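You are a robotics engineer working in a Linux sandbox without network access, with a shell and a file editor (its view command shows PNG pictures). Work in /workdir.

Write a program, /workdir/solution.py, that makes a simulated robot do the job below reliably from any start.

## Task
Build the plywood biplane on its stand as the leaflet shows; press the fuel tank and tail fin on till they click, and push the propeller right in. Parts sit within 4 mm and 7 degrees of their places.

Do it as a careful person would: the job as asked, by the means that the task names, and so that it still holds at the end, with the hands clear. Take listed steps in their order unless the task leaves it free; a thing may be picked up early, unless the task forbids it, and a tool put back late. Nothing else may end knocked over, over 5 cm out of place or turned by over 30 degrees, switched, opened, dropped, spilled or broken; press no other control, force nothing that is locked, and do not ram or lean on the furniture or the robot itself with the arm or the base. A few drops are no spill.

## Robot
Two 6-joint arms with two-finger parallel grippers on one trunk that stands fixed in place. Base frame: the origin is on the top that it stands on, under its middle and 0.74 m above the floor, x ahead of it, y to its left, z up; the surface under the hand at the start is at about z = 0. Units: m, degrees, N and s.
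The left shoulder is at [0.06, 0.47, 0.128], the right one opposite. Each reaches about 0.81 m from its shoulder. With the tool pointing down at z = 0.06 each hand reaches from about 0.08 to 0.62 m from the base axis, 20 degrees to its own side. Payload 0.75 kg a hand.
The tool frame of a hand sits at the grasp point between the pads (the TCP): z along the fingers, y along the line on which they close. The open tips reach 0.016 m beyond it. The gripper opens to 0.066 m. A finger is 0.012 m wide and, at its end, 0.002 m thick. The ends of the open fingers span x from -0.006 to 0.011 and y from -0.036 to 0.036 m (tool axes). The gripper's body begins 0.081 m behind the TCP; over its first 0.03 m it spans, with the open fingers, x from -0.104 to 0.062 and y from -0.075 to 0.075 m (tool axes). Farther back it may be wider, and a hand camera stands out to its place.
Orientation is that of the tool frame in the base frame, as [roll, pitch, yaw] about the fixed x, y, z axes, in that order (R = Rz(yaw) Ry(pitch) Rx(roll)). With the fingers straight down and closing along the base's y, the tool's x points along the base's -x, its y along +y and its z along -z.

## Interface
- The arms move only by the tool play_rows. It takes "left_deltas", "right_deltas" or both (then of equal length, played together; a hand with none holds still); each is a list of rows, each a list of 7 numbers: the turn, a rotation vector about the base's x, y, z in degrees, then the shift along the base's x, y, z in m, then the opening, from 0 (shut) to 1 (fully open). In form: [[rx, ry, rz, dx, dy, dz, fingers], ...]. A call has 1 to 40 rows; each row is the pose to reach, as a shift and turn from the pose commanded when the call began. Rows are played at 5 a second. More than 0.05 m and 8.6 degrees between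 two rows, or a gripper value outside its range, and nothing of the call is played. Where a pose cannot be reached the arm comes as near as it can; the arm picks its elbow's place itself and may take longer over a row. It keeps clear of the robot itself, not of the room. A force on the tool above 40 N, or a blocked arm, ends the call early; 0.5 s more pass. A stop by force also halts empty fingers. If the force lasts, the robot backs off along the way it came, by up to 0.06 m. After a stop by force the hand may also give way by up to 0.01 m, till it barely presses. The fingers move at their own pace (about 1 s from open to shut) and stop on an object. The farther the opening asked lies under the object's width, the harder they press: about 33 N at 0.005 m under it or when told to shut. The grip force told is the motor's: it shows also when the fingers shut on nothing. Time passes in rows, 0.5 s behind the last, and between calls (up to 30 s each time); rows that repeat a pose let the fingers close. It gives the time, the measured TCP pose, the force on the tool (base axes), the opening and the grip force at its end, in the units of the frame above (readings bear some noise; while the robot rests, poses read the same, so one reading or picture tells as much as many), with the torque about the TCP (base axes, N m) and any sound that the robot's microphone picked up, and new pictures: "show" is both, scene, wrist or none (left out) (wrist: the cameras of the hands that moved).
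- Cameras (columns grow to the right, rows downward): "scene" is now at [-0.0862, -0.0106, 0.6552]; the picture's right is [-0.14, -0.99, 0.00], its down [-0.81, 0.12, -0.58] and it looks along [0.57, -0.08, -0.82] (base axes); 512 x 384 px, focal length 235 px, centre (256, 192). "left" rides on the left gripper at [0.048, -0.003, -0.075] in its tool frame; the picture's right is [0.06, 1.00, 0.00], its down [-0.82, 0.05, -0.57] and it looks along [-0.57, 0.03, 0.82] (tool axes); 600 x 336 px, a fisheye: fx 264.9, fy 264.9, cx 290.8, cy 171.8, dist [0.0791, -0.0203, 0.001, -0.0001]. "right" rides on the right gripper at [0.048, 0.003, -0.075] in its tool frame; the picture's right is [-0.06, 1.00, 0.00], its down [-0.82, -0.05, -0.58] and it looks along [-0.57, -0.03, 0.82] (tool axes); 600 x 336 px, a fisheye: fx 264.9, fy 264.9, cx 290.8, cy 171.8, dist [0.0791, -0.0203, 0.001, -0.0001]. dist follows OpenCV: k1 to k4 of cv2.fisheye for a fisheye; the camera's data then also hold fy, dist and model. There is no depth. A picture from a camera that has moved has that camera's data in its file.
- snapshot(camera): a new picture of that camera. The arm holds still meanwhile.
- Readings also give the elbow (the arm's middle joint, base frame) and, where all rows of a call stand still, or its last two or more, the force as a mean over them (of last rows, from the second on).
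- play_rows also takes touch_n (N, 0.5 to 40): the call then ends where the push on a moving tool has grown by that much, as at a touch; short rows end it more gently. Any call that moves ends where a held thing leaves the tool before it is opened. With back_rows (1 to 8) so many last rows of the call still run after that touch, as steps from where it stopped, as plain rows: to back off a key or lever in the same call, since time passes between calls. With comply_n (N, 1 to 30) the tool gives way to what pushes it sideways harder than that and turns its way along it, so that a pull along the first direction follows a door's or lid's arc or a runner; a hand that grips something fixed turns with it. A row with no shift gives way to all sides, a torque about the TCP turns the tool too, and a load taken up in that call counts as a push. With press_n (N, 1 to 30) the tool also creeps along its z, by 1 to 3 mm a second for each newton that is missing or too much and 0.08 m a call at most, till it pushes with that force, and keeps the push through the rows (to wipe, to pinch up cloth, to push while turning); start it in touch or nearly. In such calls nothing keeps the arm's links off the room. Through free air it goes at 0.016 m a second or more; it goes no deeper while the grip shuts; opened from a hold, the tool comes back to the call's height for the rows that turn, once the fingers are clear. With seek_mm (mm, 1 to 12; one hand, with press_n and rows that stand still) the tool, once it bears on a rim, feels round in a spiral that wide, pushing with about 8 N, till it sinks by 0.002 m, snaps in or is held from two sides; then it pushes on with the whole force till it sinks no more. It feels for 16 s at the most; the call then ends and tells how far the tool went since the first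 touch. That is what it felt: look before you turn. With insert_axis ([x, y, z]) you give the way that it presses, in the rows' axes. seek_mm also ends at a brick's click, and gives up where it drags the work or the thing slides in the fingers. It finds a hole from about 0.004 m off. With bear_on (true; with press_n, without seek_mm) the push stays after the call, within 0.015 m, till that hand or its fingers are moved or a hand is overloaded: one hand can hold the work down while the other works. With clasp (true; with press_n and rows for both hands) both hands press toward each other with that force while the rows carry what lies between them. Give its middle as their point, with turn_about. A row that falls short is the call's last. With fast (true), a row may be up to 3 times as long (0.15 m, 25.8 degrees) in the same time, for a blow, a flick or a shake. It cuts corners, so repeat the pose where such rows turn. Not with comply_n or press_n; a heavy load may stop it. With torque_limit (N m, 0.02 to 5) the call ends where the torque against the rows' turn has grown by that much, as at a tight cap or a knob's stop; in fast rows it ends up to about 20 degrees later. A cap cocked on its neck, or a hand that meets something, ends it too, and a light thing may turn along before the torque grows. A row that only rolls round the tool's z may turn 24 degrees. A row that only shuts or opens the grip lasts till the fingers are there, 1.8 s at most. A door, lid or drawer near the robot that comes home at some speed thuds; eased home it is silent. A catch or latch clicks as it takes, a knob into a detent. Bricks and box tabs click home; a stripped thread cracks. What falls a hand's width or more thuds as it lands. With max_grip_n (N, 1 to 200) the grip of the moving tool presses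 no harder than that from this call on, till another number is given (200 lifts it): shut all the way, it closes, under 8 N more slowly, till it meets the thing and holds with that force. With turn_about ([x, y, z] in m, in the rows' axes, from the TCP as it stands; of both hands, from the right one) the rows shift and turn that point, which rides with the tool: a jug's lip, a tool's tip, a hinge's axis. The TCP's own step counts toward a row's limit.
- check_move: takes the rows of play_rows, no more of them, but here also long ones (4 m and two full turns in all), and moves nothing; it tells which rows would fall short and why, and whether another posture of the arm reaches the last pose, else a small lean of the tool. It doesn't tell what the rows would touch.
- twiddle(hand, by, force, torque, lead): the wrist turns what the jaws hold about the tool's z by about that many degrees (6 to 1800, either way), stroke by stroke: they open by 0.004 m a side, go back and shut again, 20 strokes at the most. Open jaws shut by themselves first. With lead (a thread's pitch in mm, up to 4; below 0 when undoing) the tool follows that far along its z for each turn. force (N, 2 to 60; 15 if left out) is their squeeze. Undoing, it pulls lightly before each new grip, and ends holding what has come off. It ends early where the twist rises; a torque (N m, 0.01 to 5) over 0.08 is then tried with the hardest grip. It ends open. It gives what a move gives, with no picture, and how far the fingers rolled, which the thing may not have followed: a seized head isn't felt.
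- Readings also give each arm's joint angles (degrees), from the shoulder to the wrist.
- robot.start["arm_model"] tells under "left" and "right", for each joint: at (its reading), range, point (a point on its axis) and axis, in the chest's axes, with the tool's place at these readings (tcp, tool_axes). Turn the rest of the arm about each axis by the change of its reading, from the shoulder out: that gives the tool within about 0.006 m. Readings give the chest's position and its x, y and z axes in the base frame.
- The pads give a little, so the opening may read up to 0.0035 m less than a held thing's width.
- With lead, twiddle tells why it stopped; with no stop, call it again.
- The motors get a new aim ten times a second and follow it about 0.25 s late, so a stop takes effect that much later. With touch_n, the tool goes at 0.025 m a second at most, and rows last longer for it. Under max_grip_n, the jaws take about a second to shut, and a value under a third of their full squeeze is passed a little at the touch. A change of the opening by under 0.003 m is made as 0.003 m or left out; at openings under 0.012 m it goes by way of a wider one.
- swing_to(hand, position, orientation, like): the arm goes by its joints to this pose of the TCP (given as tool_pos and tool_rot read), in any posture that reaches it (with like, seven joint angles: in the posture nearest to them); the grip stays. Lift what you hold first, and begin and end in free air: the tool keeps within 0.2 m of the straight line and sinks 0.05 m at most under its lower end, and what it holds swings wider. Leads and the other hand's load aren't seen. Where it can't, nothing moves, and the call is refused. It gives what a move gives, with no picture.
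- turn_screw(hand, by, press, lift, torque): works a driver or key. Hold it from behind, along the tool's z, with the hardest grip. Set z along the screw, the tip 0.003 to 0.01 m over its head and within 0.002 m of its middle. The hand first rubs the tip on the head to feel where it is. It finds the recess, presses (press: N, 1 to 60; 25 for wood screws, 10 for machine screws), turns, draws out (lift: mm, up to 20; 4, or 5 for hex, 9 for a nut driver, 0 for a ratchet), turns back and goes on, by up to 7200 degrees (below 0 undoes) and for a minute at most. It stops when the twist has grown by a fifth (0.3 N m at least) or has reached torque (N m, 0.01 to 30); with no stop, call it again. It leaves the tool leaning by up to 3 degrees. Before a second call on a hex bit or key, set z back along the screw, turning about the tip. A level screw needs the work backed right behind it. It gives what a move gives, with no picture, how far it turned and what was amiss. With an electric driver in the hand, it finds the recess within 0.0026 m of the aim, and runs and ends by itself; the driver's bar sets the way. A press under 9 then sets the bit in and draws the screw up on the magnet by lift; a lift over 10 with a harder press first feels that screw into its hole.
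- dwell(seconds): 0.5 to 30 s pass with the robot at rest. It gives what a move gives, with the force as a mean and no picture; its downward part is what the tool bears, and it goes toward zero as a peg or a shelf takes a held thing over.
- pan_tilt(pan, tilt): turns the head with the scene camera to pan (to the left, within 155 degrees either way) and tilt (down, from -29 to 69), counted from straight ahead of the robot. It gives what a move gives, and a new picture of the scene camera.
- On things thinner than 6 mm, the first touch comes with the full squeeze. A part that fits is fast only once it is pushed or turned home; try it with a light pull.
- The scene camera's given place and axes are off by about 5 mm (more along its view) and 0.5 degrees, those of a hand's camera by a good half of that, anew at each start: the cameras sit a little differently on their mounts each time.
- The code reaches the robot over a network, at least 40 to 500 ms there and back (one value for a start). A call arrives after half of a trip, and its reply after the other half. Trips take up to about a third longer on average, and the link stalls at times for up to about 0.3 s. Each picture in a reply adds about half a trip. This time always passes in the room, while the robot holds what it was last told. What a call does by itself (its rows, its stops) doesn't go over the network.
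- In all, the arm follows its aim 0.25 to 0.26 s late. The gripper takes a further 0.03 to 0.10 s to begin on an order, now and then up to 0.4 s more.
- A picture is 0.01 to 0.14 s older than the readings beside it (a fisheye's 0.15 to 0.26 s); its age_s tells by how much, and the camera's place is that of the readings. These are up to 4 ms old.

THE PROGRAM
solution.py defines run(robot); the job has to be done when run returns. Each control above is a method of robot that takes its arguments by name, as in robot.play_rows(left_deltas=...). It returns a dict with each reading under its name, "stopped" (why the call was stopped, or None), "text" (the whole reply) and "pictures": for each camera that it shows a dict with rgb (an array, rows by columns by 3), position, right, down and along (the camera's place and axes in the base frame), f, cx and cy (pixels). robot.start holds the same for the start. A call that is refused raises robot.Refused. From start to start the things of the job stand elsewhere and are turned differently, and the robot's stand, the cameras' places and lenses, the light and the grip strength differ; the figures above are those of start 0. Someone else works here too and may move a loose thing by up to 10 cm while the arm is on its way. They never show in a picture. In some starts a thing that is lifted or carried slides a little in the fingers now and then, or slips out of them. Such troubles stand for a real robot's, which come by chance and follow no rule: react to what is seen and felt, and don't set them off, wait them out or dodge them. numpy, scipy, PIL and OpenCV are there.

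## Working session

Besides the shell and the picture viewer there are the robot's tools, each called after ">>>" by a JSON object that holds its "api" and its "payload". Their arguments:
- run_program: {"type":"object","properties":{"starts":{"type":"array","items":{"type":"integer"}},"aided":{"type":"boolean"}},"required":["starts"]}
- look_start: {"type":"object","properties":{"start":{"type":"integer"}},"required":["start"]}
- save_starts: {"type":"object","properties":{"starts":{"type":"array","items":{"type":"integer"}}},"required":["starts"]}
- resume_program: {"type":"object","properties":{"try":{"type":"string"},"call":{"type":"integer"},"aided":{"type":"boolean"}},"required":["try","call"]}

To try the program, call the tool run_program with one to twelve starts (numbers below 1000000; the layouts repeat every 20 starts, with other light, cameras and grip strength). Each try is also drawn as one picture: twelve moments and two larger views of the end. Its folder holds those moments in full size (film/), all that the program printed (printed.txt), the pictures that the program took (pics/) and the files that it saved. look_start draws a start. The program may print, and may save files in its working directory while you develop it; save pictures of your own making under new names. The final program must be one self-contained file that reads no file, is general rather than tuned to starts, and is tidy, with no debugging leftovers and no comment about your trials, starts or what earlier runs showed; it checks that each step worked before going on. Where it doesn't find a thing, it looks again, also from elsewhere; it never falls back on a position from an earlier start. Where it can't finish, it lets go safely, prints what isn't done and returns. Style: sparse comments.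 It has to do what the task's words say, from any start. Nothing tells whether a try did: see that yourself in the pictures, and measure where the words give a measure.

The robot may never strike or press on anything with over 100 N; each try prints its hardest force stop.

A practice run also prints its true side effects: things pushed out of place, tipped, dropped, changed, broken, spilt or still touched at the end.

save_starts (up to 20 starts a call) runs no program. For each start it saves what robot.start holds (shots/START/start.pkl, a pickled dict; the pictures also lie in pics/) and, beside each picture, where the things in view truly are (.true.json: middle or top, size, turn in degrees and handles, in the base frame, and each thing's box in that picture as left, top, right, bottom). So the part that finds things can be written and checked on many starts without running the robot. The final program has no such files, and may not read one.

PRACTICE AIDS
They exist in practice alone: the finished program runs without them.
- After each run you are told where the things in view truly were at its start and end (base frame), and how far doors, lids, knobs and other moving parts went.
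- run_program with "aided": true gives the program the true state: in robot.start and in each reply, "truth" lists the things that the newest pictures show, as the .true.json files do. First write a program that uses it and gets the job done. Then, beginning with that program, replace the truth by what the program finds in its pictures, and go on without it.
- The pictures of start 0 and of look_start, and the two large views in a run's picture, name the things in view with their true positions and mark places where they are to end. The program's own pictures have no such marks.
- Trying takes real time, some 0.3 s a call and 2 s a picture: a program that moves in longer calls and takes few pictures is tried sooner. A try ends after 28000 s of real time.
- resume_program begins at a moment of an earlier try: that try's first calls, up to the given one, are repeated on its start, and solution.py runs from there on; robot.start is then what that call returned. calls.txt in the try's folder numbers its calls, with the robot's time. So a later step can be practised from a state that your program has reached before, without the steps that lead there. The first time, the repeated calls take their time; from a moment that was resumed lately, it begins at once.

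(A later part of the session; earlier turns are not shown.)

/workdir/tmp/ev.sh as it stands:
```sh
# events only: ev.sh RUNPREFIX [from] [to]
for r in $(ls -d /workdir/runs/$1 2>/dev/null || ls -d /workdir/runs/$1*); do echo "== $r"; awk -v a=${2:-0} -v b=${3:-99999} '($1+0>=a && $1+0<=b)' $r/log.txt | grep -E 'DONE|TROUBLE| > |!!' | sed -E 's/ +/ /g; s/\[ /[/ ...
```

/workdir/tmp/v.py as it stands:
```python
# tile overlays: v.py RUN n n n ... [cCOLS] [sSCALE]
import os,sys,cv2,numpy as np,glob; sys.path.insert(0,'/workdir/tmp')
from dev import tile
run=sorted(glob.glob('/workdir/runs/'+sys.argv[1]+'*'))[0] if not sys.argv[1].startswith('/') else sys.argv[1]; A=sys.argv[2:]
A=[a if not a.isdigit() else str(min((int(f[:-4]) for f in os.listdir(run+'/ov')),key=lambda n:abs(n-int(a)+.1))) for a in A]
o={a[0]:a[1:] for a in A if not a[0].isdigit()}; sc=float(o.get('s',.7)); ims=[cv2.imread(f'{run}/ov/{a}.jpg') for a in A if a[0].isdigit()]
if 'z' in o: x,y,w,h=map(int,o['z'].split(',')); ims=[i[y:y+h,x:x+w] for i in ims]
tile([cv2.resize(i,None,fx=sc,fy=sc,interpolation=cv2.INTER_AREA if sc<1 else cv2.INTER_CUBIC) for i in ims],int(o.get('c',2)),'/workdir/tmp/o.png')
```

>>> {"api": "run_program", "payload": {"starts": [46,47,48,52,54,57,58,59,41,44,45,43]}}

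```text
start 46: the program ran to its end; ended at 1315 s after 513 calls; force stops 0; side effects: none; picture: runs/031_start46/film.png
truly, at the start (base frame, m): biplane stand middle [0.301, 0.059, 0.041], turned -69.0 degrees; undercarriage middle [0.055, -0.098, 0.036], turned 94.0 degrees; lower wing middle [0.332, 0.326, 0.028], turned -94.0 degrees; fuselage middle [0.372, -0.19, 0.051], turned -164.0 degrees; wing strut middle [0.286, -0.246, 0.036], turned -74.0 degrees; wing strut middle [0.296, -0.283, 0.036], turned -74.0 degrees; upper wing middle [0.405, 0.321, 0.028], turned -94.0 degrees; tailplane middle [0.266, 0.402, 0.028], turned -94.0 degrees; propeller middle [0.321, -0.314, 0.043], turned 16.0 degrees; fuel tank middle [0.189, 0.376, 0.007], turned 151.0 degrees; tail fin middle [0.196, 0.222, 0.009], turned -152.0 degrees; wing parts board middle [0.337, 0.325, 0.013], turned -94.0 degrees; fuselage parts board middle [0.326, -0.219, 0.025], turned -74.0 degrees; biplane leaflet middle [0.598, 0.067, 0.133], turned -95.0 degrees
truly, at the end (base frame, m): biplane stand middle [0.3, 0.054, 0.041], turned -68.0 degrees; undercarriage middle [0.276, 0.044, 0.043], turned -68.0 degrees; lower wing middle [0.276, 0.044, 0.063], turned -68.0 degrees; fuselage middle [0.303, 0.055, 0.101], turned -68.0 degrees; wing strut middle [0.305, -0.028, 0.092], turned -68.0 degrees; wing strut middle [0.246, 0.116, 0.092], turned -68.0 degrees; upper wing middle [0.276, 0.044, 0.121], turned -68.0 degrees; tailplane middle [0.366, 0.081, 0.095], turned -68.0 degrees; propeller middle [0.23, 0.025, 0.086], turned -66.0 degrees; fuel tank middle [0.276, 0.044, 0.13], turned -68.0 degrees; tail fin middle [0.367, 0.081, 0.12], turned -68.0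 degrees; wing parts board middle [0.337, 0.325, 0.013], turned -94.0 degrees; fuselage parts board middle [0.324, -0.22, 0.025], turned -74.0 degrees; biplane leaflet middle [0.598, 0.067, 0.133], turned -95.0 degrees
done 10

start 47: the program ran to its end; ended at 862 s after 421 calls; force stops 0; side effects: none; picture: runs/031_start47/film.png
truly, at the start (base frame, m): biplane stand middle [0.286, 0.019, 0.041], turned -26.0 degrees; undercarriage middle [0.305, -0.179, 0.04], turned -93.0 degrees; lower wing middle [0.333, 0.362, 0.028], turned -85.0 degrees; fuselage middle [0.402, -0.235, 0.051], turned 177.0 degrees; wing strut middle [0.303, -0.261, 0.036], turned -93.0 degrees; wing strut middle [0.3, -0.299, 0.036], turned -93.0 degrees; upper wing middle [0.406, 0.369, 0.028], turned -85.0 degrees; tailplane middle [0.256, 0.427, 0.028], turned -85.0 degrees; propeller middle [0.314, -0.336, 0.043], turned -3.0 degrees; fuel tank middle [0.191, 0.33, 0.007], turned 93.0 degrees; tail fin middle [0.155, 0.189, 0.006], turned 44.0 degrees; fuselage parts board middle [0.349, -0.248, 0.025], turned -93.0 degrees; wing parts board middle [0.338, 0.363, 0.013], turned -85.0 degrees; biplane leaflet middle [0.596, 0.088, 0.133], turned -92.0 degrees
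truly, at the end (base frame, m): biplane stand middle [0.285, 0.016, 0.041], turned -26.0 degrees; undercarriage middle [0.274, -0.008, 0.043], turned -26.0 degrees; lower wing middle [0.274, -0.008, 0.063], turned -26.0 degrees; fuselage middle [0.286, 0.018, 0.101], turned -25.0 degrees; wing strut middle [0.343, -0.043, 0.092], turned -26.0 degrees; wing strut middle [0.204, 0.027, 0.092], turned -26.0 degrees; upper wing middle [0.274, -0.008, 0.121], turned -26.0 degrees; tailplane middle [0.315, 0.08, 0.095], turned -25.0 degrees; propeller middle [0.252, -0.053, 0.086], turned -27.0 degrees; fuel tank middle [0.274, -0.008, 0.131], turned -25.0 degrees; tail fin middle [0.316, 0.081, 0.12], turned -26.0 degrees; wing parts board middle [0.338, 0.363, 0.013], turned -85.0 degrees; fuselage parts board middle [0.348, -0.249, 0.025], turned -93.0 degrees; biplane leaflet middle [0.596, 0.088, 0.133], turned -92.0 degrees
done 10

start 48: the program ran to its end; ended at 10 s after 11 calls; force stops 0; side effects: none; picture: runs/031_start48/film.png
truly, at the start (base frame, m): biplane stand middle [0.333, -0.012, 0.041], turned -83.0 degrees; undercarriage middle [0.124, -0.224, 0.036], turned -71.0 degrees; lower wing middle [0.318, 0.302, 0.028], turned -94.0 degrees; fuselage middle [0.16, -0.117, 0.035], turned 93.0 degrees; wing strut middle [0.279, -0.296, 0.036], turned -87.0 degrees; wing strut middle [0.281, -0.334, 0.036], turned -87.0 degrees; upper wing middle [0.391, 0.297, 0.028], turned -94.0 degrees; tailplane middle [0.253, 0.38, 0.028], turned -94.0 degrees; propeller middle [0.299, -0.37, 0.043], turned 3.0 degrees; fuel tank middle [0.277, 0.158, 0.01], turned 87.0 degrees; tail fin middle [0.158, 0.111, 0.006], turned 142.0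 degrees; wing parts board middle [0.323, 0.302, 0.013], turned -94.0 degrees; fuselage parts board middle [0.324, -0.278, 0.025], turned -87.0 degrees; biplane leaflet middle [0.584, -0.013, 0.133], turned -80.0 degrees
truly, at the end (base frame, m): biplane stand middle [0.333, -0.012, 0.041], turned -83.0 degrees; undercarriage middle [0.124, -0.224, 0.036], turned -71.0 degrees; lower wing middle [0.318, 0.302, 0.028], turned -94.0 degrees; fuselage middle [0.16, -0.117, 0.035], turned 93.0 degrees; wing strut middle [0.279, -0.296, 0.036], turned -87.0 degrees; wing strut middle [0.281, -0.334, 0.036], turned -87.0 degrees; upper wing middle [0.391, 0.297, 0.028], turned -94.0 degrees; tailplane middle [0.253, 0.38, 0.028], turned -94.0 degrees; propeller middle [0.299, -0.37, 0.043], turned 3.0 degrees; fuel tank middle [0.277, 0.158, 0.01], turned 87.0 degrees; tail fin middle [0.158, 0.111, 0.006], turned 142.0 degrees; wing parts board middle [0.323, 0.302, 0.013], turned -94.0 degrees; fuselage parts board middle [0.324, -0.278, 0.025], turned -87.0 degrees; biplane leaflet middle [0.584, -0.013, 0.133], turned -80.0 degrees
~~~~~~~~^^^^^^^^^^^^^^^^^^^^^^^^^^^^^^^^^^^^^^
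  File "/workdir/src/i_job.py", line 539, in persist
    raise Trouble('giving up on the %s' % thing.name)
a_kin.Trouble: giving up on the undercarriage

done 0

start 52: the program ran to its end; ended at 912 s after 441 calls; force stops 0; side effects: none; picture: runs/031_start52/film.png
truly, at the start (base frame, m): biplane stand middle [0.292, 0.022, 0.041], turned 15.0 degrees; undercarriage middle [0.288, -0.18, 0.04], turned -87.0 degrees; lower wing middle [0.336, 0.332, 0.028], turned -92.0 degrees; fuselage middle [0.391, -0.225, 0.051], turned -177.0 degrees; wing strut middle [0.295, -0.262, 0.036], turned -87.0 degrees; wing strut middle [0.297, -0.3, 0.036], turned -87.0 degrees; upper wing middle [0.409, 0.33, 0.028], turned -92.0 degrees; tailplane middle [0.267, 0.406, 0.028], turned -92.0 degrees; propeller middle [0.315, -0.336, 0.043], turned 3.0 degrees; fuel tank middle [0.197, 0.368, 0.007], turned -17.0 degrees; tail fin middle [0.231, 0.185, 0.006], turned 16.0 degrees; wing parts board middle [0.341, 0.332, 0.013], turned -92.0 degrees; fuselage parts board middle [0.34, -0.244, 0.025], turned -87.0 degrees; biplane leaflet middle [0.591, 0.094, 0.133], turned -96.0 degrees
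truly, at the end (base frame, m): biplane stand middle [0.291, 0.019, 0.041], turned 14.0 degrees; undercarriage middle [0.297, -0.006, 0.043], turned 15.0 degrees; lower wing middle [0.297, -0.007, 0.063], turned 14.0 degrees; fuselage middle [0.29, 0.021, 0.101], turned 14.0 degrees; wing strut middle [0.373, 0.013, 0.092], turned 14.0 degrees; wing strut middle [0.222, -0.026, 0.092], turned -166.0 degrees; upper wing middle [0.297, -0.006, 0.121], turned 14.0 degrees; tailplane middle [0.274, 0.088, 0.095], turned 14.0 degrees; propeller middle [0.309, -0.055, 0.086], turned 15.0 degrees; fuel tank middle [0.297, -0.006, 0.131], turned -166.0 degrees; tail fin middle [0.273, 0.089, 0.12], turned 13.0 degrees; wing parts board middle [0.341, 0.332, 0.013], turned -92.0 degrees; fuselage parts board middle [0.338, -0.244, 0.025], turned -87.0 degrees; biplane leaflet middle [0.591, 0.094, 0.133], turned -96.0 degrees
done 10

start 54: the program ran to its end; ended at 798 s after 390 calls; force stops 0; side effects: none; picture: runs/031_start54/film.png
truly, at the start (base frame, m): biplane stand middle [0.344, 0.059, 0.041], turned 41.0 degrees; undercarriage middle [0.303, -0.155, 0.04], turned -91.0 degrees; lower wing middle [0.339, 0.333, 0.028], turned -82.0 degrees; fuselage middle [0.402, -0.206, 0.051], turned 179.0 degrees; wing strut middle [0.304, -0.237, 0.036], turned -91.0 degrees; wing strut middle [0.303, -0.275, 0.036], turned -91.0 degrees; upper wing middle [0.411, 0.343, 0.028], turned -82.0 degrees; tailplane middle [0.258, 0.394, 0.028], turned -82.0 degrees; propeller middle [0.319, -0.311, 0.043], turned -1.0 degrees; fuel tank middle [0.178, 0.278, 0.007], turned 63.0 degrees; tail fin middle [0.175, 0.191, 0.006], turned 135.0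 degrees; fuselage parts board middle [0.35, -0.221, 0.025], turned -91.0 degrees; biplane leaflet middle [0.596, 0.09, 0.133], turned -83.0 degrees; wing parts board middle [0.344, 0.333, 0.013], turned -82.0 degrees
truly, at the end (base frame, m): biplane stand middle [0.344, 0.058, 0.041], turned 41.0 degrees; undercarriage middle [0.36, 0.038, 0.043], turned -139.0 degrees; lower wing middle [0.36, 0.038, 0.063], turned -139.0 degrees; fuselage middle [0.342, 0.06, 0.101], turned 41.0 degrees; wing strut middle [0.419, 0.089, 0.092], turned 42.0 degrees; wing strut middle [0.302, -0.014, 0.092], turned -138.0 degrees; upper wing middle [0.36, 0.038, 0.121], turned -138.0 degrees; tailplane middle [0.297, 0.112, 0.095], turned 41.0 degrees; propeller middle [0.393, 0.0, 0.086], turned 40.0 degrees; fuel tank middle [0.361, 0.038, 0.131], turned 40.0 degrees; tail fin middle [0.296, 0.113, 0.12], turned 41.0 degrees; wing parts board middle [0.344, 0.333, 0.013], turned -82.0 degrees; fuselage parts board middle [0.348, -0.223, 0.025], turned -91.0 degrees; biplane leaflet middle [0.596, 0.09, 0.133], turned -83.0 degrees
done 10

start 57: the program ran to its end; ended at 945 s after 451 calls; force stops 0; side effects: none; picture: runs/031_start57/film.png
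truly, at the start (base frame, m): biplane stand middle [0.285, 0.077, 0.041], turned 89.0 degrees; undercarriage middle [0.311, -0.128, 0.04], turned -88.0 degrees; lower wing middle [0.328, 0.439, 0.028], turned -90.0 degrees; fuselage middle [0.413, -0.175, 0.051], turned -178.0 degrees; wing strut middle [0.316, -0.21, 0.036], turned -88.0 degrees; wing strut middle [0.317, -0.248, 0.036], turned -88.0 degrees; upper wing middle [0.401, 0.439, 0.028], turned -90.0 degrees; tailplane middle [0.258, 0.512, 0.028], turned -90.0 degrees; propeller middle [0.335, -0.284, 0.043], turned 2.0 degrees; fuel tank middle [0.192, 0.434, 0.007], turned -107.0 degrees; tail fin middle [0.153, 0.268, 0.006], turned -55.0 degrees; fuselage parts board middle [0.361, -0.192, 0.025], turned -88.0 degrees; wing parts board middle [0.333, 0.439, 0.013], turned -90.0 degrees; biplane leaflet middle [0.606, 0.045, 0.133], turned -89.0 degrees
truly, at the end (base frame, m): biplane stand middle [0.282, 0.072, 0.041], turned 87.0 degrees; undercarriage middle [0.308, 0.071, 0.043], turned -93.0 degrees; lower wing middle [0.308, 0.071, 0.063], turned -94.0 degrees; fuselage middle [0.28, 0.073, 0.101], turned 86.0 degrees; wing strut middle [0.313, 0.149, 0.092], turned 86.0 degrees; wing strut middle [0.303, -0.007, 0.092], turned -94.0 degrees; upper wing middle [0.308, 0.071, 0.121], turned -94.0 degrees; tailplane middle [0.211, 0.077, 0.095], turned 86.0 degrees; propeller middle [0.358, 0.067, 0.086], turned 85.0 degrees; fuel tank middle [0.308, 0.071, 0.131], turned 86.0 degrees; tail fin middle [0.21, 0.078, 0.12], turned 87.0 degrees; fuselage parts board middle [0.36, -0.194, 0.025], turned -88.0 degrees; wing parts board middle [0.333, 0.439, 0.013], turned -90.0 degrees;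 biplane leaflet middle [0.606, 0.045, 0.133], turned -89.0 degrees
done 10

start 58: the program ran to its end; ended at 856 s after 415 calls; force stops 0; side effects: none; picture: runs/031_start58/film.png
truly, at the start (base frame, m): biplane stand middle [0.297, 0.077, 0.041], turned -100.0 degrees; undercarriage middle [0.362, -0.335, 0.036], turned 172.0 degrees; lower wing middle [0.334, 0.433, 0.028], turned -79.0 degrees; fuselage middle [0.446, 0.169, 0.035], turned 3.0 degrees; wing strut middle [0.304, -0.181, 0.036], turned -92.0 degrees; wing strut middle [0.303, -0.219, 0.036], turned -92.0 degrees; upper wing middle [0.406, 0.447, 0.028], turned -79.0 degrees; tailplane middle [0.251, 0.49, 0.028], turned -79.0 degrees; propeller middle [0.317, -0.256, 0.043], turned -2.0 degrees; fuel tank middle [0.292, 0.261, 0.007], turned 53.0 degrees; tail fin middle [0.253, 0.191, 0.006], turned -174.0 degrees; fuselage parts board middle [0.351, -0.167, 0.025], turned -92.0 degrees; wing parts board middle [0.339, 0.434, 0.013], turned -79.0 degrees; biplane leaflet middle [0.604, 0.146, 0.133], turned -93.0 degrees
truly, at the end (base frame, m): biplane stand middle [0.293, 0.072, 0.041], turned -99.0 degrees; undercarriage middle [0.268, 0.076, 0.043], turned -99.0 degrees; lower wing middle [0.268, 0.076, 0.063], turned -100.0 degrees; fuselage middle [0.296, 0.071, 0.101], turned -100.0 degrees; wing strut middle [0.254, -0.001, 0.092], turned -100.0 degrees; wing strut middle [0.282, 0.153, 0.092], turned -100.0 degrees; upper wing middle [0.268, 0.076, 0.121], turned -100.0 degrees; tailplane middle [0.364, 0.06, 0.095], turned -99.0 degrees; propeller middle [0.219, 0.084, 0.086], turned -99.0 degrees; fuel tank middle [0.268, 0.076, 0.131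], turned 80.0 degrees; tail fin middle [0.365, 0.06, 0.12], turned -99.0 degrees; wing parts board middle [0.339, 0.434, 0.013], turned -79.0 degrees; fuselage parts board middle [0.35, -0.167, 0.025], turned -92.0 degrees; biplane leaflet middle [0.604, 0.146, 0.133], turned -93.0 degrees
done 10

start 59: the program ran to its end; ended at 1247 s after 504 calls; force stops 0; side effects: none; picture: runs/031_start59/film.png
truly, at the start (base frame, m): biplane stand middle [0.278, -0.049, 0.041], turned 89.0 degrees; undercarriage middle [0.116, -0.16, 0.036], turned 63.0 degrees; lower wing middle [0.27, 0.259, 0.028], turned -58.0 degrees; fuselage middle [0.177, -0.342, 0.035], turned -178.0 degrees; wing strut middle [0.29, -0.36, 0.036], turned -88.0 degrees; wing strut middle [0.291, -0.398, 0.036], turned -88.0 degrees; upper wing middle [0.332, 0.297, 0.028], turned -58.0 degrees; tailplane middle [0.172, 0.282, 0.028], turned -58.0 degrees; propeller middle [0.308, -0.434, 0.043], turned 2.0 degrees; fuel tank middle [0.214, 0.152, 0.016], turned 87.0 degrees; tail fin middle [0.208, 0.118, 0.006], turned 121.0 degrees; wing parts board middle [0.274, 0.261, 0.013], turned -58.0 degrees; fuselage parts board middle [0.336, -0.343, 0.025], turned -88.0 degrees; biplane leaflet middle [0.616, -0.034, 0.133], turned -88.0 degrees
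truly, at the end (base frame, m): biplane stand middle [0.289, -0.099, 0.041], turned 61.0 degrees; undercarriage middle [0.312, -0.112, 0.043], turned -119.0 degrees; lower wing middle [0.312, -0.112, 0.063], turned 63.0 degrees; fuselage middle [0.287, -0.098, 0.101], turned 61.0 degrees; wing strut middle [0.348, -0.042, 0.092], turned -117.0 degrees; wing strut middle [0.276, -0.181, 0.092], turned -117.0 degrees; upper wing middle [0.312, -0.111, 0.121], turned 63.0 degrees; tailplane middle [0.227, -0.065, 0.095], turned 61.0 degrees; propeller middle [0.356, -0.135, 0.086], turned 62.0 degrees; fuel tank middle [0.312, -0.111, 0.131], turned -119.0 degrees; tail fin middle [0.226, -0.064, 0.12], turned 61.0 degrees; fuselage parts board middle [0.335, -0.343, 0.025], turned -88.0 degrees; wing parts board middle [0.274, 0.261, 0.013], turned -58.0 degrees; biplane leaflet middle [0.616, -0.034, 0.133], turned -88.0 degrees
done 10

start 41: the program ran to its end; ended at 989 s after 428 calls; force stops 1, the hardest at 40 N; side effects: none; picture: runs/031_start41/film.png
truly, at the start (base frame, m): biplane stand middle [0.328, 0.07, 0.041], turned -101.0 degrees; undercarriage middle [0.294, -0.165, 0.04], turned -83.0 degrees; lower wing middle [0.33, 0.356, 0.028], turned -94.0 degrees; fuselage middle [0.167, -0.164, 0.035], turned -166.0 degrees; wing strut middle [0.307, -0.246, 0.036], turned -83.0 degrees; wing strut middle [0.312, -0.284, 0.036], turned -83.0 degrees; upper wing middle [0.403, 0.35, 0.028], turned -94.0 degrees; tailplane middle [0.265, 0.433, 0.028], turned -94.0 degrees; propeller middle [0.333, -0.318, 0.043], turned 7.0 degrees; fuel tank middle [0.194, 0.308, 0.007], turned 14.0 degrees; tail fin middle [0.17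, 0.223, 0.006], turned -116.0 degrees; fuselage parts board middle [0.351, -0.224, 0.025], turned -83.0 degrees; wing parts board middle [0.335, 0.355, 0.013], turned -94.0 degrees; biplane leaflet middle [0.602, 0.048, 0.133], turned -93.0 degrees
truly, at the end (base frame, m): biplane stand middle [0.321, 0.055, 0.041], turned -98.0 degrees; lower wing middle [0.295, 0.059, 0.063], turned -97.0 degrees; fuselage middle [0.323, 0.055, 0.101], turned -97.0 degrees; wing strut middle [0.285, -0.019, 0.092], turned -97.0 degrees; wing strut middle [0.128, -0.212, 0.003], turned 135.0 degrees; upper wing middle [0.403, 0.35, 0.028], turned -94.0 degrees; tailplane middle [0.265, 0.433, 0.028], turned -94.0 degrees; propeller middle [0.333, -0.319, 0.043], turned 8.0 degrees; fuel tank middle [0.194, 0.308, 0.007], turned 14.0 degrees; tail fin middle [0.17, 0.223, 0.006], turned -116.0 degrees; wing parts board middle [0.335, 0.355, 0.013], turned -94.0 degrees; fuselage parts board middle [0.35, -0.225, 0.025], turned -82.0 degrees; biplane leaflet middle [0.602, 0.048, 0.133], turned -93.0 degrees
ist(self.fit, thing)
    ~~~~~~~~~~~~^^^^^^^^^^^^^^^^^
  File "/workdir/src/i_job.py", line 539, in persist
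    raise Trouble('giving up on the %s' % thing.name)
a_kin.Trouble: giving up on the strut

done 4

start 44: the program ran to its end; ended at 1013 s after 414 calls; force stops 0; side effects: none; picture: runs/031_start44/film.png
truly, at the start (base frame, m): biplane stand middle [0.248, -0.054, 0.041], turned -91.0 degrees; undercarriage middle [0.252, -0.292, 0.04], turned -86.0 degrees; lower wing middle [0.291, 0.18, 0.028], turned -86.0 degrees; fuselage middle [0.251, -0.171, 0.035], turned -72.0 degrees; wing strut middle [0.26, -0.374, 0.036], turned -86.0 degrees; wing strut middle [0.262, -0.412, 0.036], turned -86.0 degrees; upper wing middle [0.364, 0.185, 0.028], turned -86.0 degrees; tailplane middle [0.216, 0.248, 0.028], turned -86.0 degrees; propeller middle [0.281, -0.447, 0.043], turned 4.0 degrees; fuel tank middle [0.222, 0.154, 0.023], turned 4.0 degrees; tail fin middle [0.127, 0.126, 0.006], turned -52.0 degrees; wing parts board middle [0.296, 0.18, 0.013], turned -86.0 degrees; biplane leaflet middle [0.568, -0.005, 0.133], turned -89.0 degrees; fuselage parts board middle [0.304, -0.355, 0.025], turned -86.0 degrees
truly, at the end (base frame, m): biplane stand middle [0.189, -0.046, 0.041], turned -91.0 degrees; undercarriage middle [0.163, -0.045, 0.043], turned -91.0 degrees; lower wing middle [0.163, -0.046, 0.063], turned -91.0 degrees; fuselage middle [0.191, -0.046, 0.101], turned -91.0 degrees; wing strut middle [0.161, -0.124, 0.092], turned -91.0 degrees; wing strut middle [0.164, 0.032, 0.092], turned -91.0 degrees; upper wing middle [0.163, -0.045, 0.121], turned -91.0 degrees; tailplane middle [0.26, -0.047, 0.095], turned -92.0 degrees; propeller middle [0.113, -0.044, 0.086], turned 90.0 degrees; fuel tank middle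 [0.163, -0.045, 0.131], turned 89.0 degrees; tail fin middle [0.261, -0.047, 0.12], turned -91.0 degrees; fuselage parts board middle [0.304, -0.355, 0.025], turned -86.0 degrees; wing parts board middle [0.296, 0.18, 0.013], turned -86.0 degrees; biplane leaflet middle [0.568, -0.005, 0.133], turned -89.0 degrees
done 10

start 45: the program ran to its end; ended at 1091 s after 513 calls; force stops 0; side effects: none; picture: runs/031_start45/film.png
truly, at the start (base frame, m): biplane stand middle [0.318, -0.022, 0.041], turned 159.0 degrees; undercarriage middle [0.301, -0.227, 0.04], turned -95.0 degrees; lower wing middle [0.341, 0.3, 0.028], turned -91.0 degrees; fuselage middle [0.396, -0.286, 0.051], turned 175.0 degrees; wing strut middle [0.296, -0.308, 0.036], turned -95.0 degrees; wing strut middle [0.292, -0.346, 0.036], turned -95.0 degrees; upper wing middle [0.414, 0.298, 0.028], turned -91.0 degrees; tailplane middle [0.271, 0.374, 0.028], turned -91.0 degrees; propeller middle [0.305, -0.384, 0.043], turned -5.0 degrees; fuel tank middle [0.274, 0.211, 0.023], turned -106.0 degrees; tail fin middle [0.362, 0.132, 0.006], turned -140.0 degrees; wing parts board middle [0.346, 0.3, 0.013], turned -91.0 degrees; fuselage parts board middle [0.343, -0.297, 0.025], turned -95.0 degrees; biplane leaflet middle [0.585, 0.051, 0.133], turned -86.0 degrees
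truly, at the end (base frame, m): biplane stand middle [0.315, -0.028, 0.041], turned 160.0 degrees; undercarriage middle [0.324, -0.003, 0.043], turned -20.0 degrees; lower wing middle [0.324, -0.003, 0.063], turned -19.0 degrees; fuselage middle [0.315, -0.03, 0.101], turned 160.0 degrees; wing strut middle [0.25, 0.022, 0.092], turned -18.0 degrees; wing strut middle [0.398, -0.028, 0.092], turned -19.0 degrees; upper wing middle [0.324, -0.003, 0.121], turned -19.0 degrees; tailplane middle [0.292, -0.094, 0.095], turned 160.0 degrees; propeller middle [0.341, 0.044, 0.086], turned -19.0 degrees; fuel tank middle [0.324, -0.003, 0.131], turned 160.0 degrees; tail fin middle [0.291, -0.096, 0.12], turned 161.0 degrees; wing parts board middle [0.346, 0.3, 0.013], turned -91.0 degrees; fuselage parts board middle [0.34, -0.297, 0.025], turned -95.0 degrees; biplane leaflet middle [0.585, 0.051, 0.133], turned -86.0 degrees
done 10

start 43: the program ran to its end; ended at 1596 s after 734 calls; force stops 2, the hardest at 44 N; side effects: none; picture: runs/031_start43/film.png
truly, at the start (base frame, m): biplane stand middle [0.305, 0.044, 0.041], turned 93.0 degrees; undercarriage middle [0.153, -0.343, 0.036], turned 90.0 degrees; lower wing middle [0.27, 0.344, 0.028], turned -108.0 degrees; fuselage middle [0.14, -0.102, 0.035], turned 177.0 degrees; wing strut middle [0.24, -0.277, 0.036], turned -91.0 degrees; wing strut middle [0.24, -0.315, 0.036], turned -91.0 degrees; upper wing middle [0.339, 0.322, 0.028], turned -108.0 degrees; tailplane middle [0.224, 0.435, 0.028], turned -108.0 degrees; propeller middle [0.256, -0.351, 0.043], turned -1.0 degrees; fuel tank middle [0.157, 0.367, 0.007], turned 52.0 degrees; tail fin middle [0.21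, 0.198, 0.006], turned 143.0 degrees; fuselage parts board middle [0.287, -0.261, 0.025], turned -91.0 degrees; wing parts board middle [0.274, 0.343, 0.013], turned -108.0 degrees; biplane leaflet middle [0.546, 0.076, 0.133], turned -92.0 degrees
truly, at the end (base frame, m): biplane stand middle [0.303, 0.04, 0.041], turned 91.0 degrees; undercarriage middle [0.329, 0.041, 0.043], turned -90.0 degrees; lower wing middle [0.329, 0.04, 0.063], turned -90.0 degrees; fuselage middle [0.301, 0.041, 0.101], turned 89.0 degrees; wing strut middle [0.329, 0.119, 0.092], turned 90.0 degrees; wing strut middle [0.33, -0.038, 0.092], turned -90.0 degrees; upper wing middle [0.329, 0.041, 0.121], turned -90.0 degrees; tailplane middle [0.039, 0.194, 0.003], turned 90.0 degrees; propeller middle [0.255, -0.352, 0.043], turned -1.0 degrees; fuel tank middle [0.329, 0.041, 0.131], turned -91.0 degrees; tail fin middle [0.21, 0.198, 0.006], turned 143.0 degrees; wing parts board middle [0.275, 0.343, 0.013], turned -108.0 degrees; fuselage parts board middle [0.286, -0.262, 0.025], turned -91.0 degrees; biplane leaflet middle [0.546, 0.076, 0.133], turned -92.0 degrees
self.fit, thing)
    ~~~~~~~~~~~~^^^^^^^^^^^^^^^^^
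  File "/workdir/src/i_job.py", line 539, in persist
    raise Trouble('giving up on the %s' % thing.name)
a_kin.Trouble: giving up on the tailplane

done 7
```

```bash
cd /workdir; cat runs/031_start48/log.txt | grep -v "^ " | cut -c1-170 | head -30; W=130 bash tmp/ev.sh 031_start41 | tail -n +5;  W=130 bash tmp/ev.sh 031_start43 | tail -n +8; python3 tmp/v.py 031_start48 1 2 3 4 s.6 c2
```

```text
0 0  identify stand True [349.  -2.  42.] [-0.  0.  1.]
0 0  identify wing board True [340. 316.   8.] [-0.  0.  1.]
0 0  identify fuselage board True [ 339. -265.   25.] [-0.  0.  1.]
0 0  identify leaflet True [602.  -1. 133.] [ 0. -0.  1.]
1 3  TROUBLE other ^^^^^^^^^^^^^^^^^^^^^^^^^
Refused: 1.0015151515151515 is not a number from 0 to 1

1 3  > recover undercarriage
2 5  TROUBLE other ^^^^^^^^^^^^^^^^^^^^^^^^^
Refused: 1.0015151515151515 is not a number from 0 to 1

2 5  > recover undercarriage
3 7  TROUBLE other ^^^^^^^^^^^^^^^^^^^^^^^^^
Refused: 1.0015151515151515 is not a number from 0 to 1

3 7  TROUBLE giving up on the undercarriage
3 7 Traceback (most recent call last):
a_kin.Trouble: giving up on the undercarriage

3 7  TROUBLE other ^^^^^^^^^^^^^^^^^^^^^^^^^
Refused: 1.0015151515151515 is not a number from 0 to 1

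3 7  > recover propeller
4 8  TROUBLE other ^^^^^^^^^^^^^^^^^^^^^^^^^
Refused: 1.0015151515151515 is not a number from 0 to 1

4 8  > recover propeller
5 10  TROUBLE other ^^^^^^^^^^^^^^^^^^^^^^^^^
Refused: 1.0015151515151515 is not a number from 0 to 1

62 DONE undercarriage [0.1 -0.1 -0.1 0. -0. -0.1]
74 166 !! play_rows stopped in row 6 (left hand): the held thing left the tool; the commanded pose is now the measured one
74 166 TROUBLE a move ended early: stopped in row 6 (left hand): the held thing left the tool; the commanded pose is now the measu
74 166 > recover lower wing
75 167 > search lower wing
130 DONE lower wing [-0.4 -0. 0.3 -0. 0.1 -0.6]
160 DONE fuselage [-0.3 -0.8 0.1 0.4 0.1 0.5]
193 DONE strut [-0.2 1.1 -0.2 0.3 -0.1 0.7]
225 TROUBLE the strut is not where it should be
225 > recover strut
227 485 > look_over
230 > put_down right
237 > search strut
268 > drag strut
279 640 !! play_rows stops so far: 1, the hardest at 40 N | stopped in row 3 (right hand): the force on the tool passed its limit 
279 640 TROUBLE a move ended early: stopped in row 3 (right hand): the force on the tool passed its limit at 40 N (the readings ar
279 640 > recover strut
282 645 > search strut
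312 > drag strut
343 TROUBLE no way to pick the strut up
376 TROUBLE no way to pick the strut up
427 TROUBLE giving up on the strut
138 DONE fuselage [-0.3 -0.4 0.2 0.1 0.1 0.4]
169 DONE strut [0.1 -0.2 -0.6 0.3 0.8 0.2]
197 DONE strut [1.2 -0.7 0.6 0.2 3. 0.3]
236 > press upper wing (6,)
249 TROUBLE the upper wing is not home
249 > recover upper wing
281 DONE upper wing [0.7 0.5 0.6 -0.2 0.1 0.5]
293 > drag tank
299 665 !! play_rows stops so far: 1, the hardest at 40 N | stopped in row 7 (left hand): the force on the tool passed its limit a
299 665 TROUBLE a move ended early: stopped in row 7 (left hand): the force on the tool passed its limit at 40 N (the readings are
299 665 > recover tank
305 > drag tank
311 697 !! play_rows stops so far: 2, the hardest at 44 N | stopped in row 11 (left hand): the force on the tool passed its limit 
311 697 TROUBLE a move ended early: stopped in row 11 (left hand): the force on the tool passed its limit at 44 N (the readings ar
311 697 > recover tank
348 775 !! play_rows heard: snap | stops so far: 2, the hardest at 44 N
353 TROUBLE the tank is not where it should be
354 786 DONE tank [4.9 4.3 0.8 -3.1 2.7 -0.2] clicks 1
389 > withdraw tailplane 
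408 > withdraw tailplane 
465 TROUBLE the tailplane does not go on
465 > recover tailplane
467 1032 > look_over
575 TROUBLE the tailplane does not go on
575 > recover tailplane
577 1262 > look_over
690 > put_down left
697 > drag tailplane
715 > drag tailplane
715 TROUBLE no way to pick the tailplane up
718 TROUBLE no way to pick the tailplane up
733 TROUBLE giving up on the tailplaneTraceback (most recent call last):
  File "/workdir/tmp/v.py", line 5, in <module>
    A=[a if not a.isdigit() else str(min((int(f[:-4]) for f in os.listdir(run+'/ov')),key=lambda n:abs(n-int(a)+.1))) for a in A]
                                     ~~~^^^^^^^^^^^^^^^^^^^^^^^^^^^^^^^^^^^^^^^^^^^^^^^^^^^^^^^^^^^^^^^^^^^^^^^^^^^^
ValueError: min() iterable argument is empty
```

View /workdir/tmp/o.png

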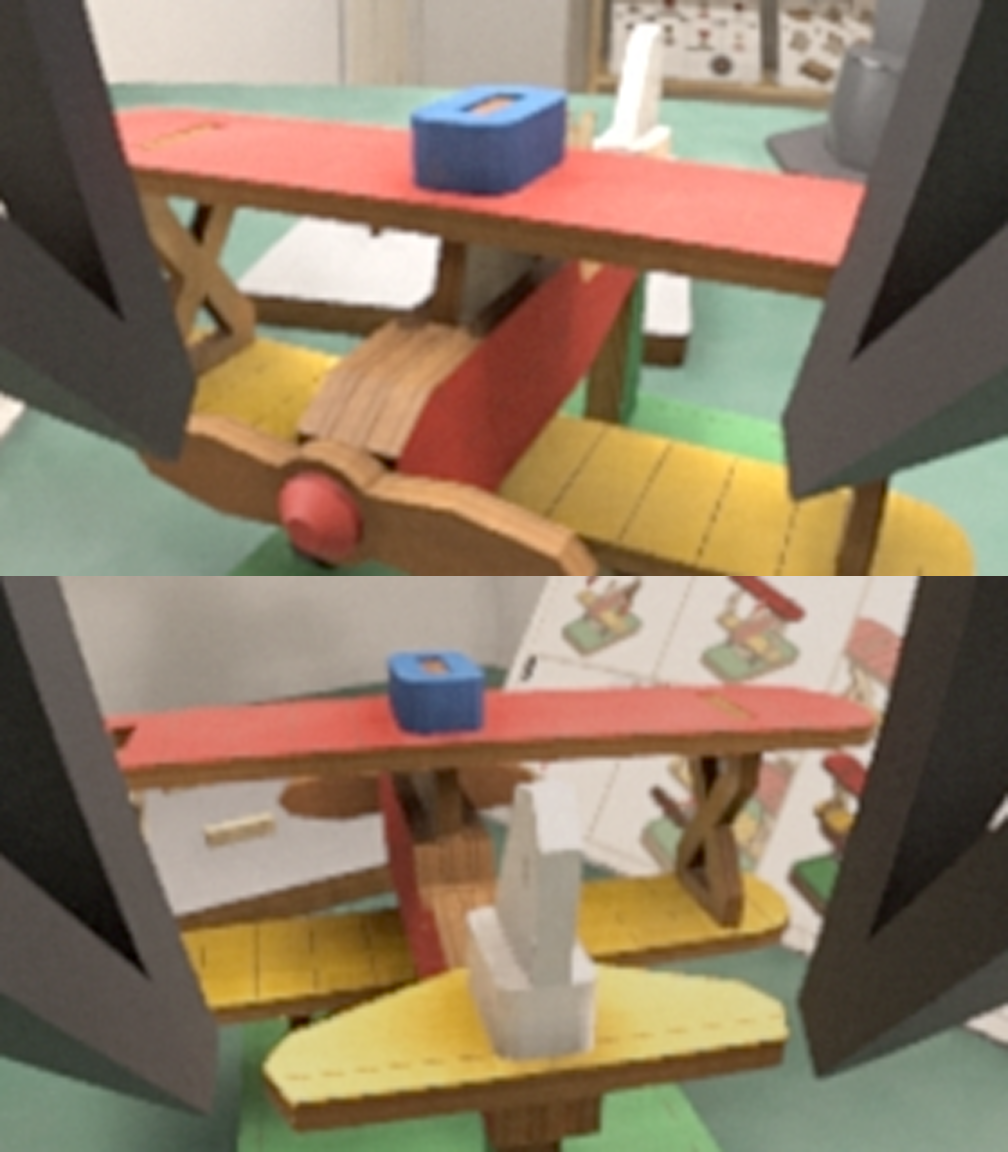

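```bash
cd /workdir && ls && wc -l src/*.py && ls tmp | head -100 && cat solution.py && cat tmp/bundle.py
```

```text
lib
pics
runs
shots
solution.py
src
src_023
src_026
start0
tmp
   136 src/a_kin.py
   161 src/b_geo.py
    78 src/c_parts.py
   346 src/d_world.py
    52 src/e_arm.py
   201 src/f_rig.py
   228 src/g_plan.py
   357 src/h_find.py
   602 src/i_job.py
  2161 total
P.json
P1.json
__pycache__
a.png
a.txt
b.png
b.txt
b1.png
b2.png
ba.py
ba1.pkl
boot.py
bundle.py
cams.pkl
case_019_start0_35.pkl
case_019_start0_37.pkl
case_019_start0_54.pkl
case_019_start7_28.pkl
cm.py
cm2.py
cm3.py
cm4.py
cm_s.pkl
col.py
dev.py
dev_solution.py
devjob.py
e30.py
e31.py
e32.py
e33.py
ed.py
ev.sh
ex2.py
f2.py
f3.py
fake.py
ft.py
fv.py
h1.py
i_job_old.py
j1.py
j2.py
k.py
lg.sh
ll.sh
lv.py
m0.png
m1.png
m2.png
m3.png
mm.py
models.py
mont.py
o.png
o1.png
o2.png
oor.py
ov.py
p1.py
p27.py
p28.py
p29.py
p30.py
q.py
r1.py
reach.py
rec.py
rectify.py
s1.py
s2.py
s3.py
sag.pkl
sag.py
sag2.py
smoke.py
snd.py
t1.py
t10.py
t11.py
t2.py
t20.py
t21.py
t22.py
t23.py
t3.py
t4.py
t5.py
t6.py
t7.py
t8.py
t9.py
v.py
w_start60
wall.py
import sys; sys.path[:0]=['/workdir/tmp']
from devjob import *
def run(robot):
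    main(begin(robot))
import glob,re,sys
out=''
for f in sorted(glob.glob('/workdir/src/[a-i]_*.py')):
    s=open(f).read(); s=re.sub(r'^from [a-i]_\w+ import \*\n','',s); out+=('\n\n' if out else '')+s.rstrip('\n')+'\n'
open(sys.argv[1] if len(sys.argv)>1 else '/workdir/solution.py','w').write(out); print(len(out.split('\n')),'lines')
```

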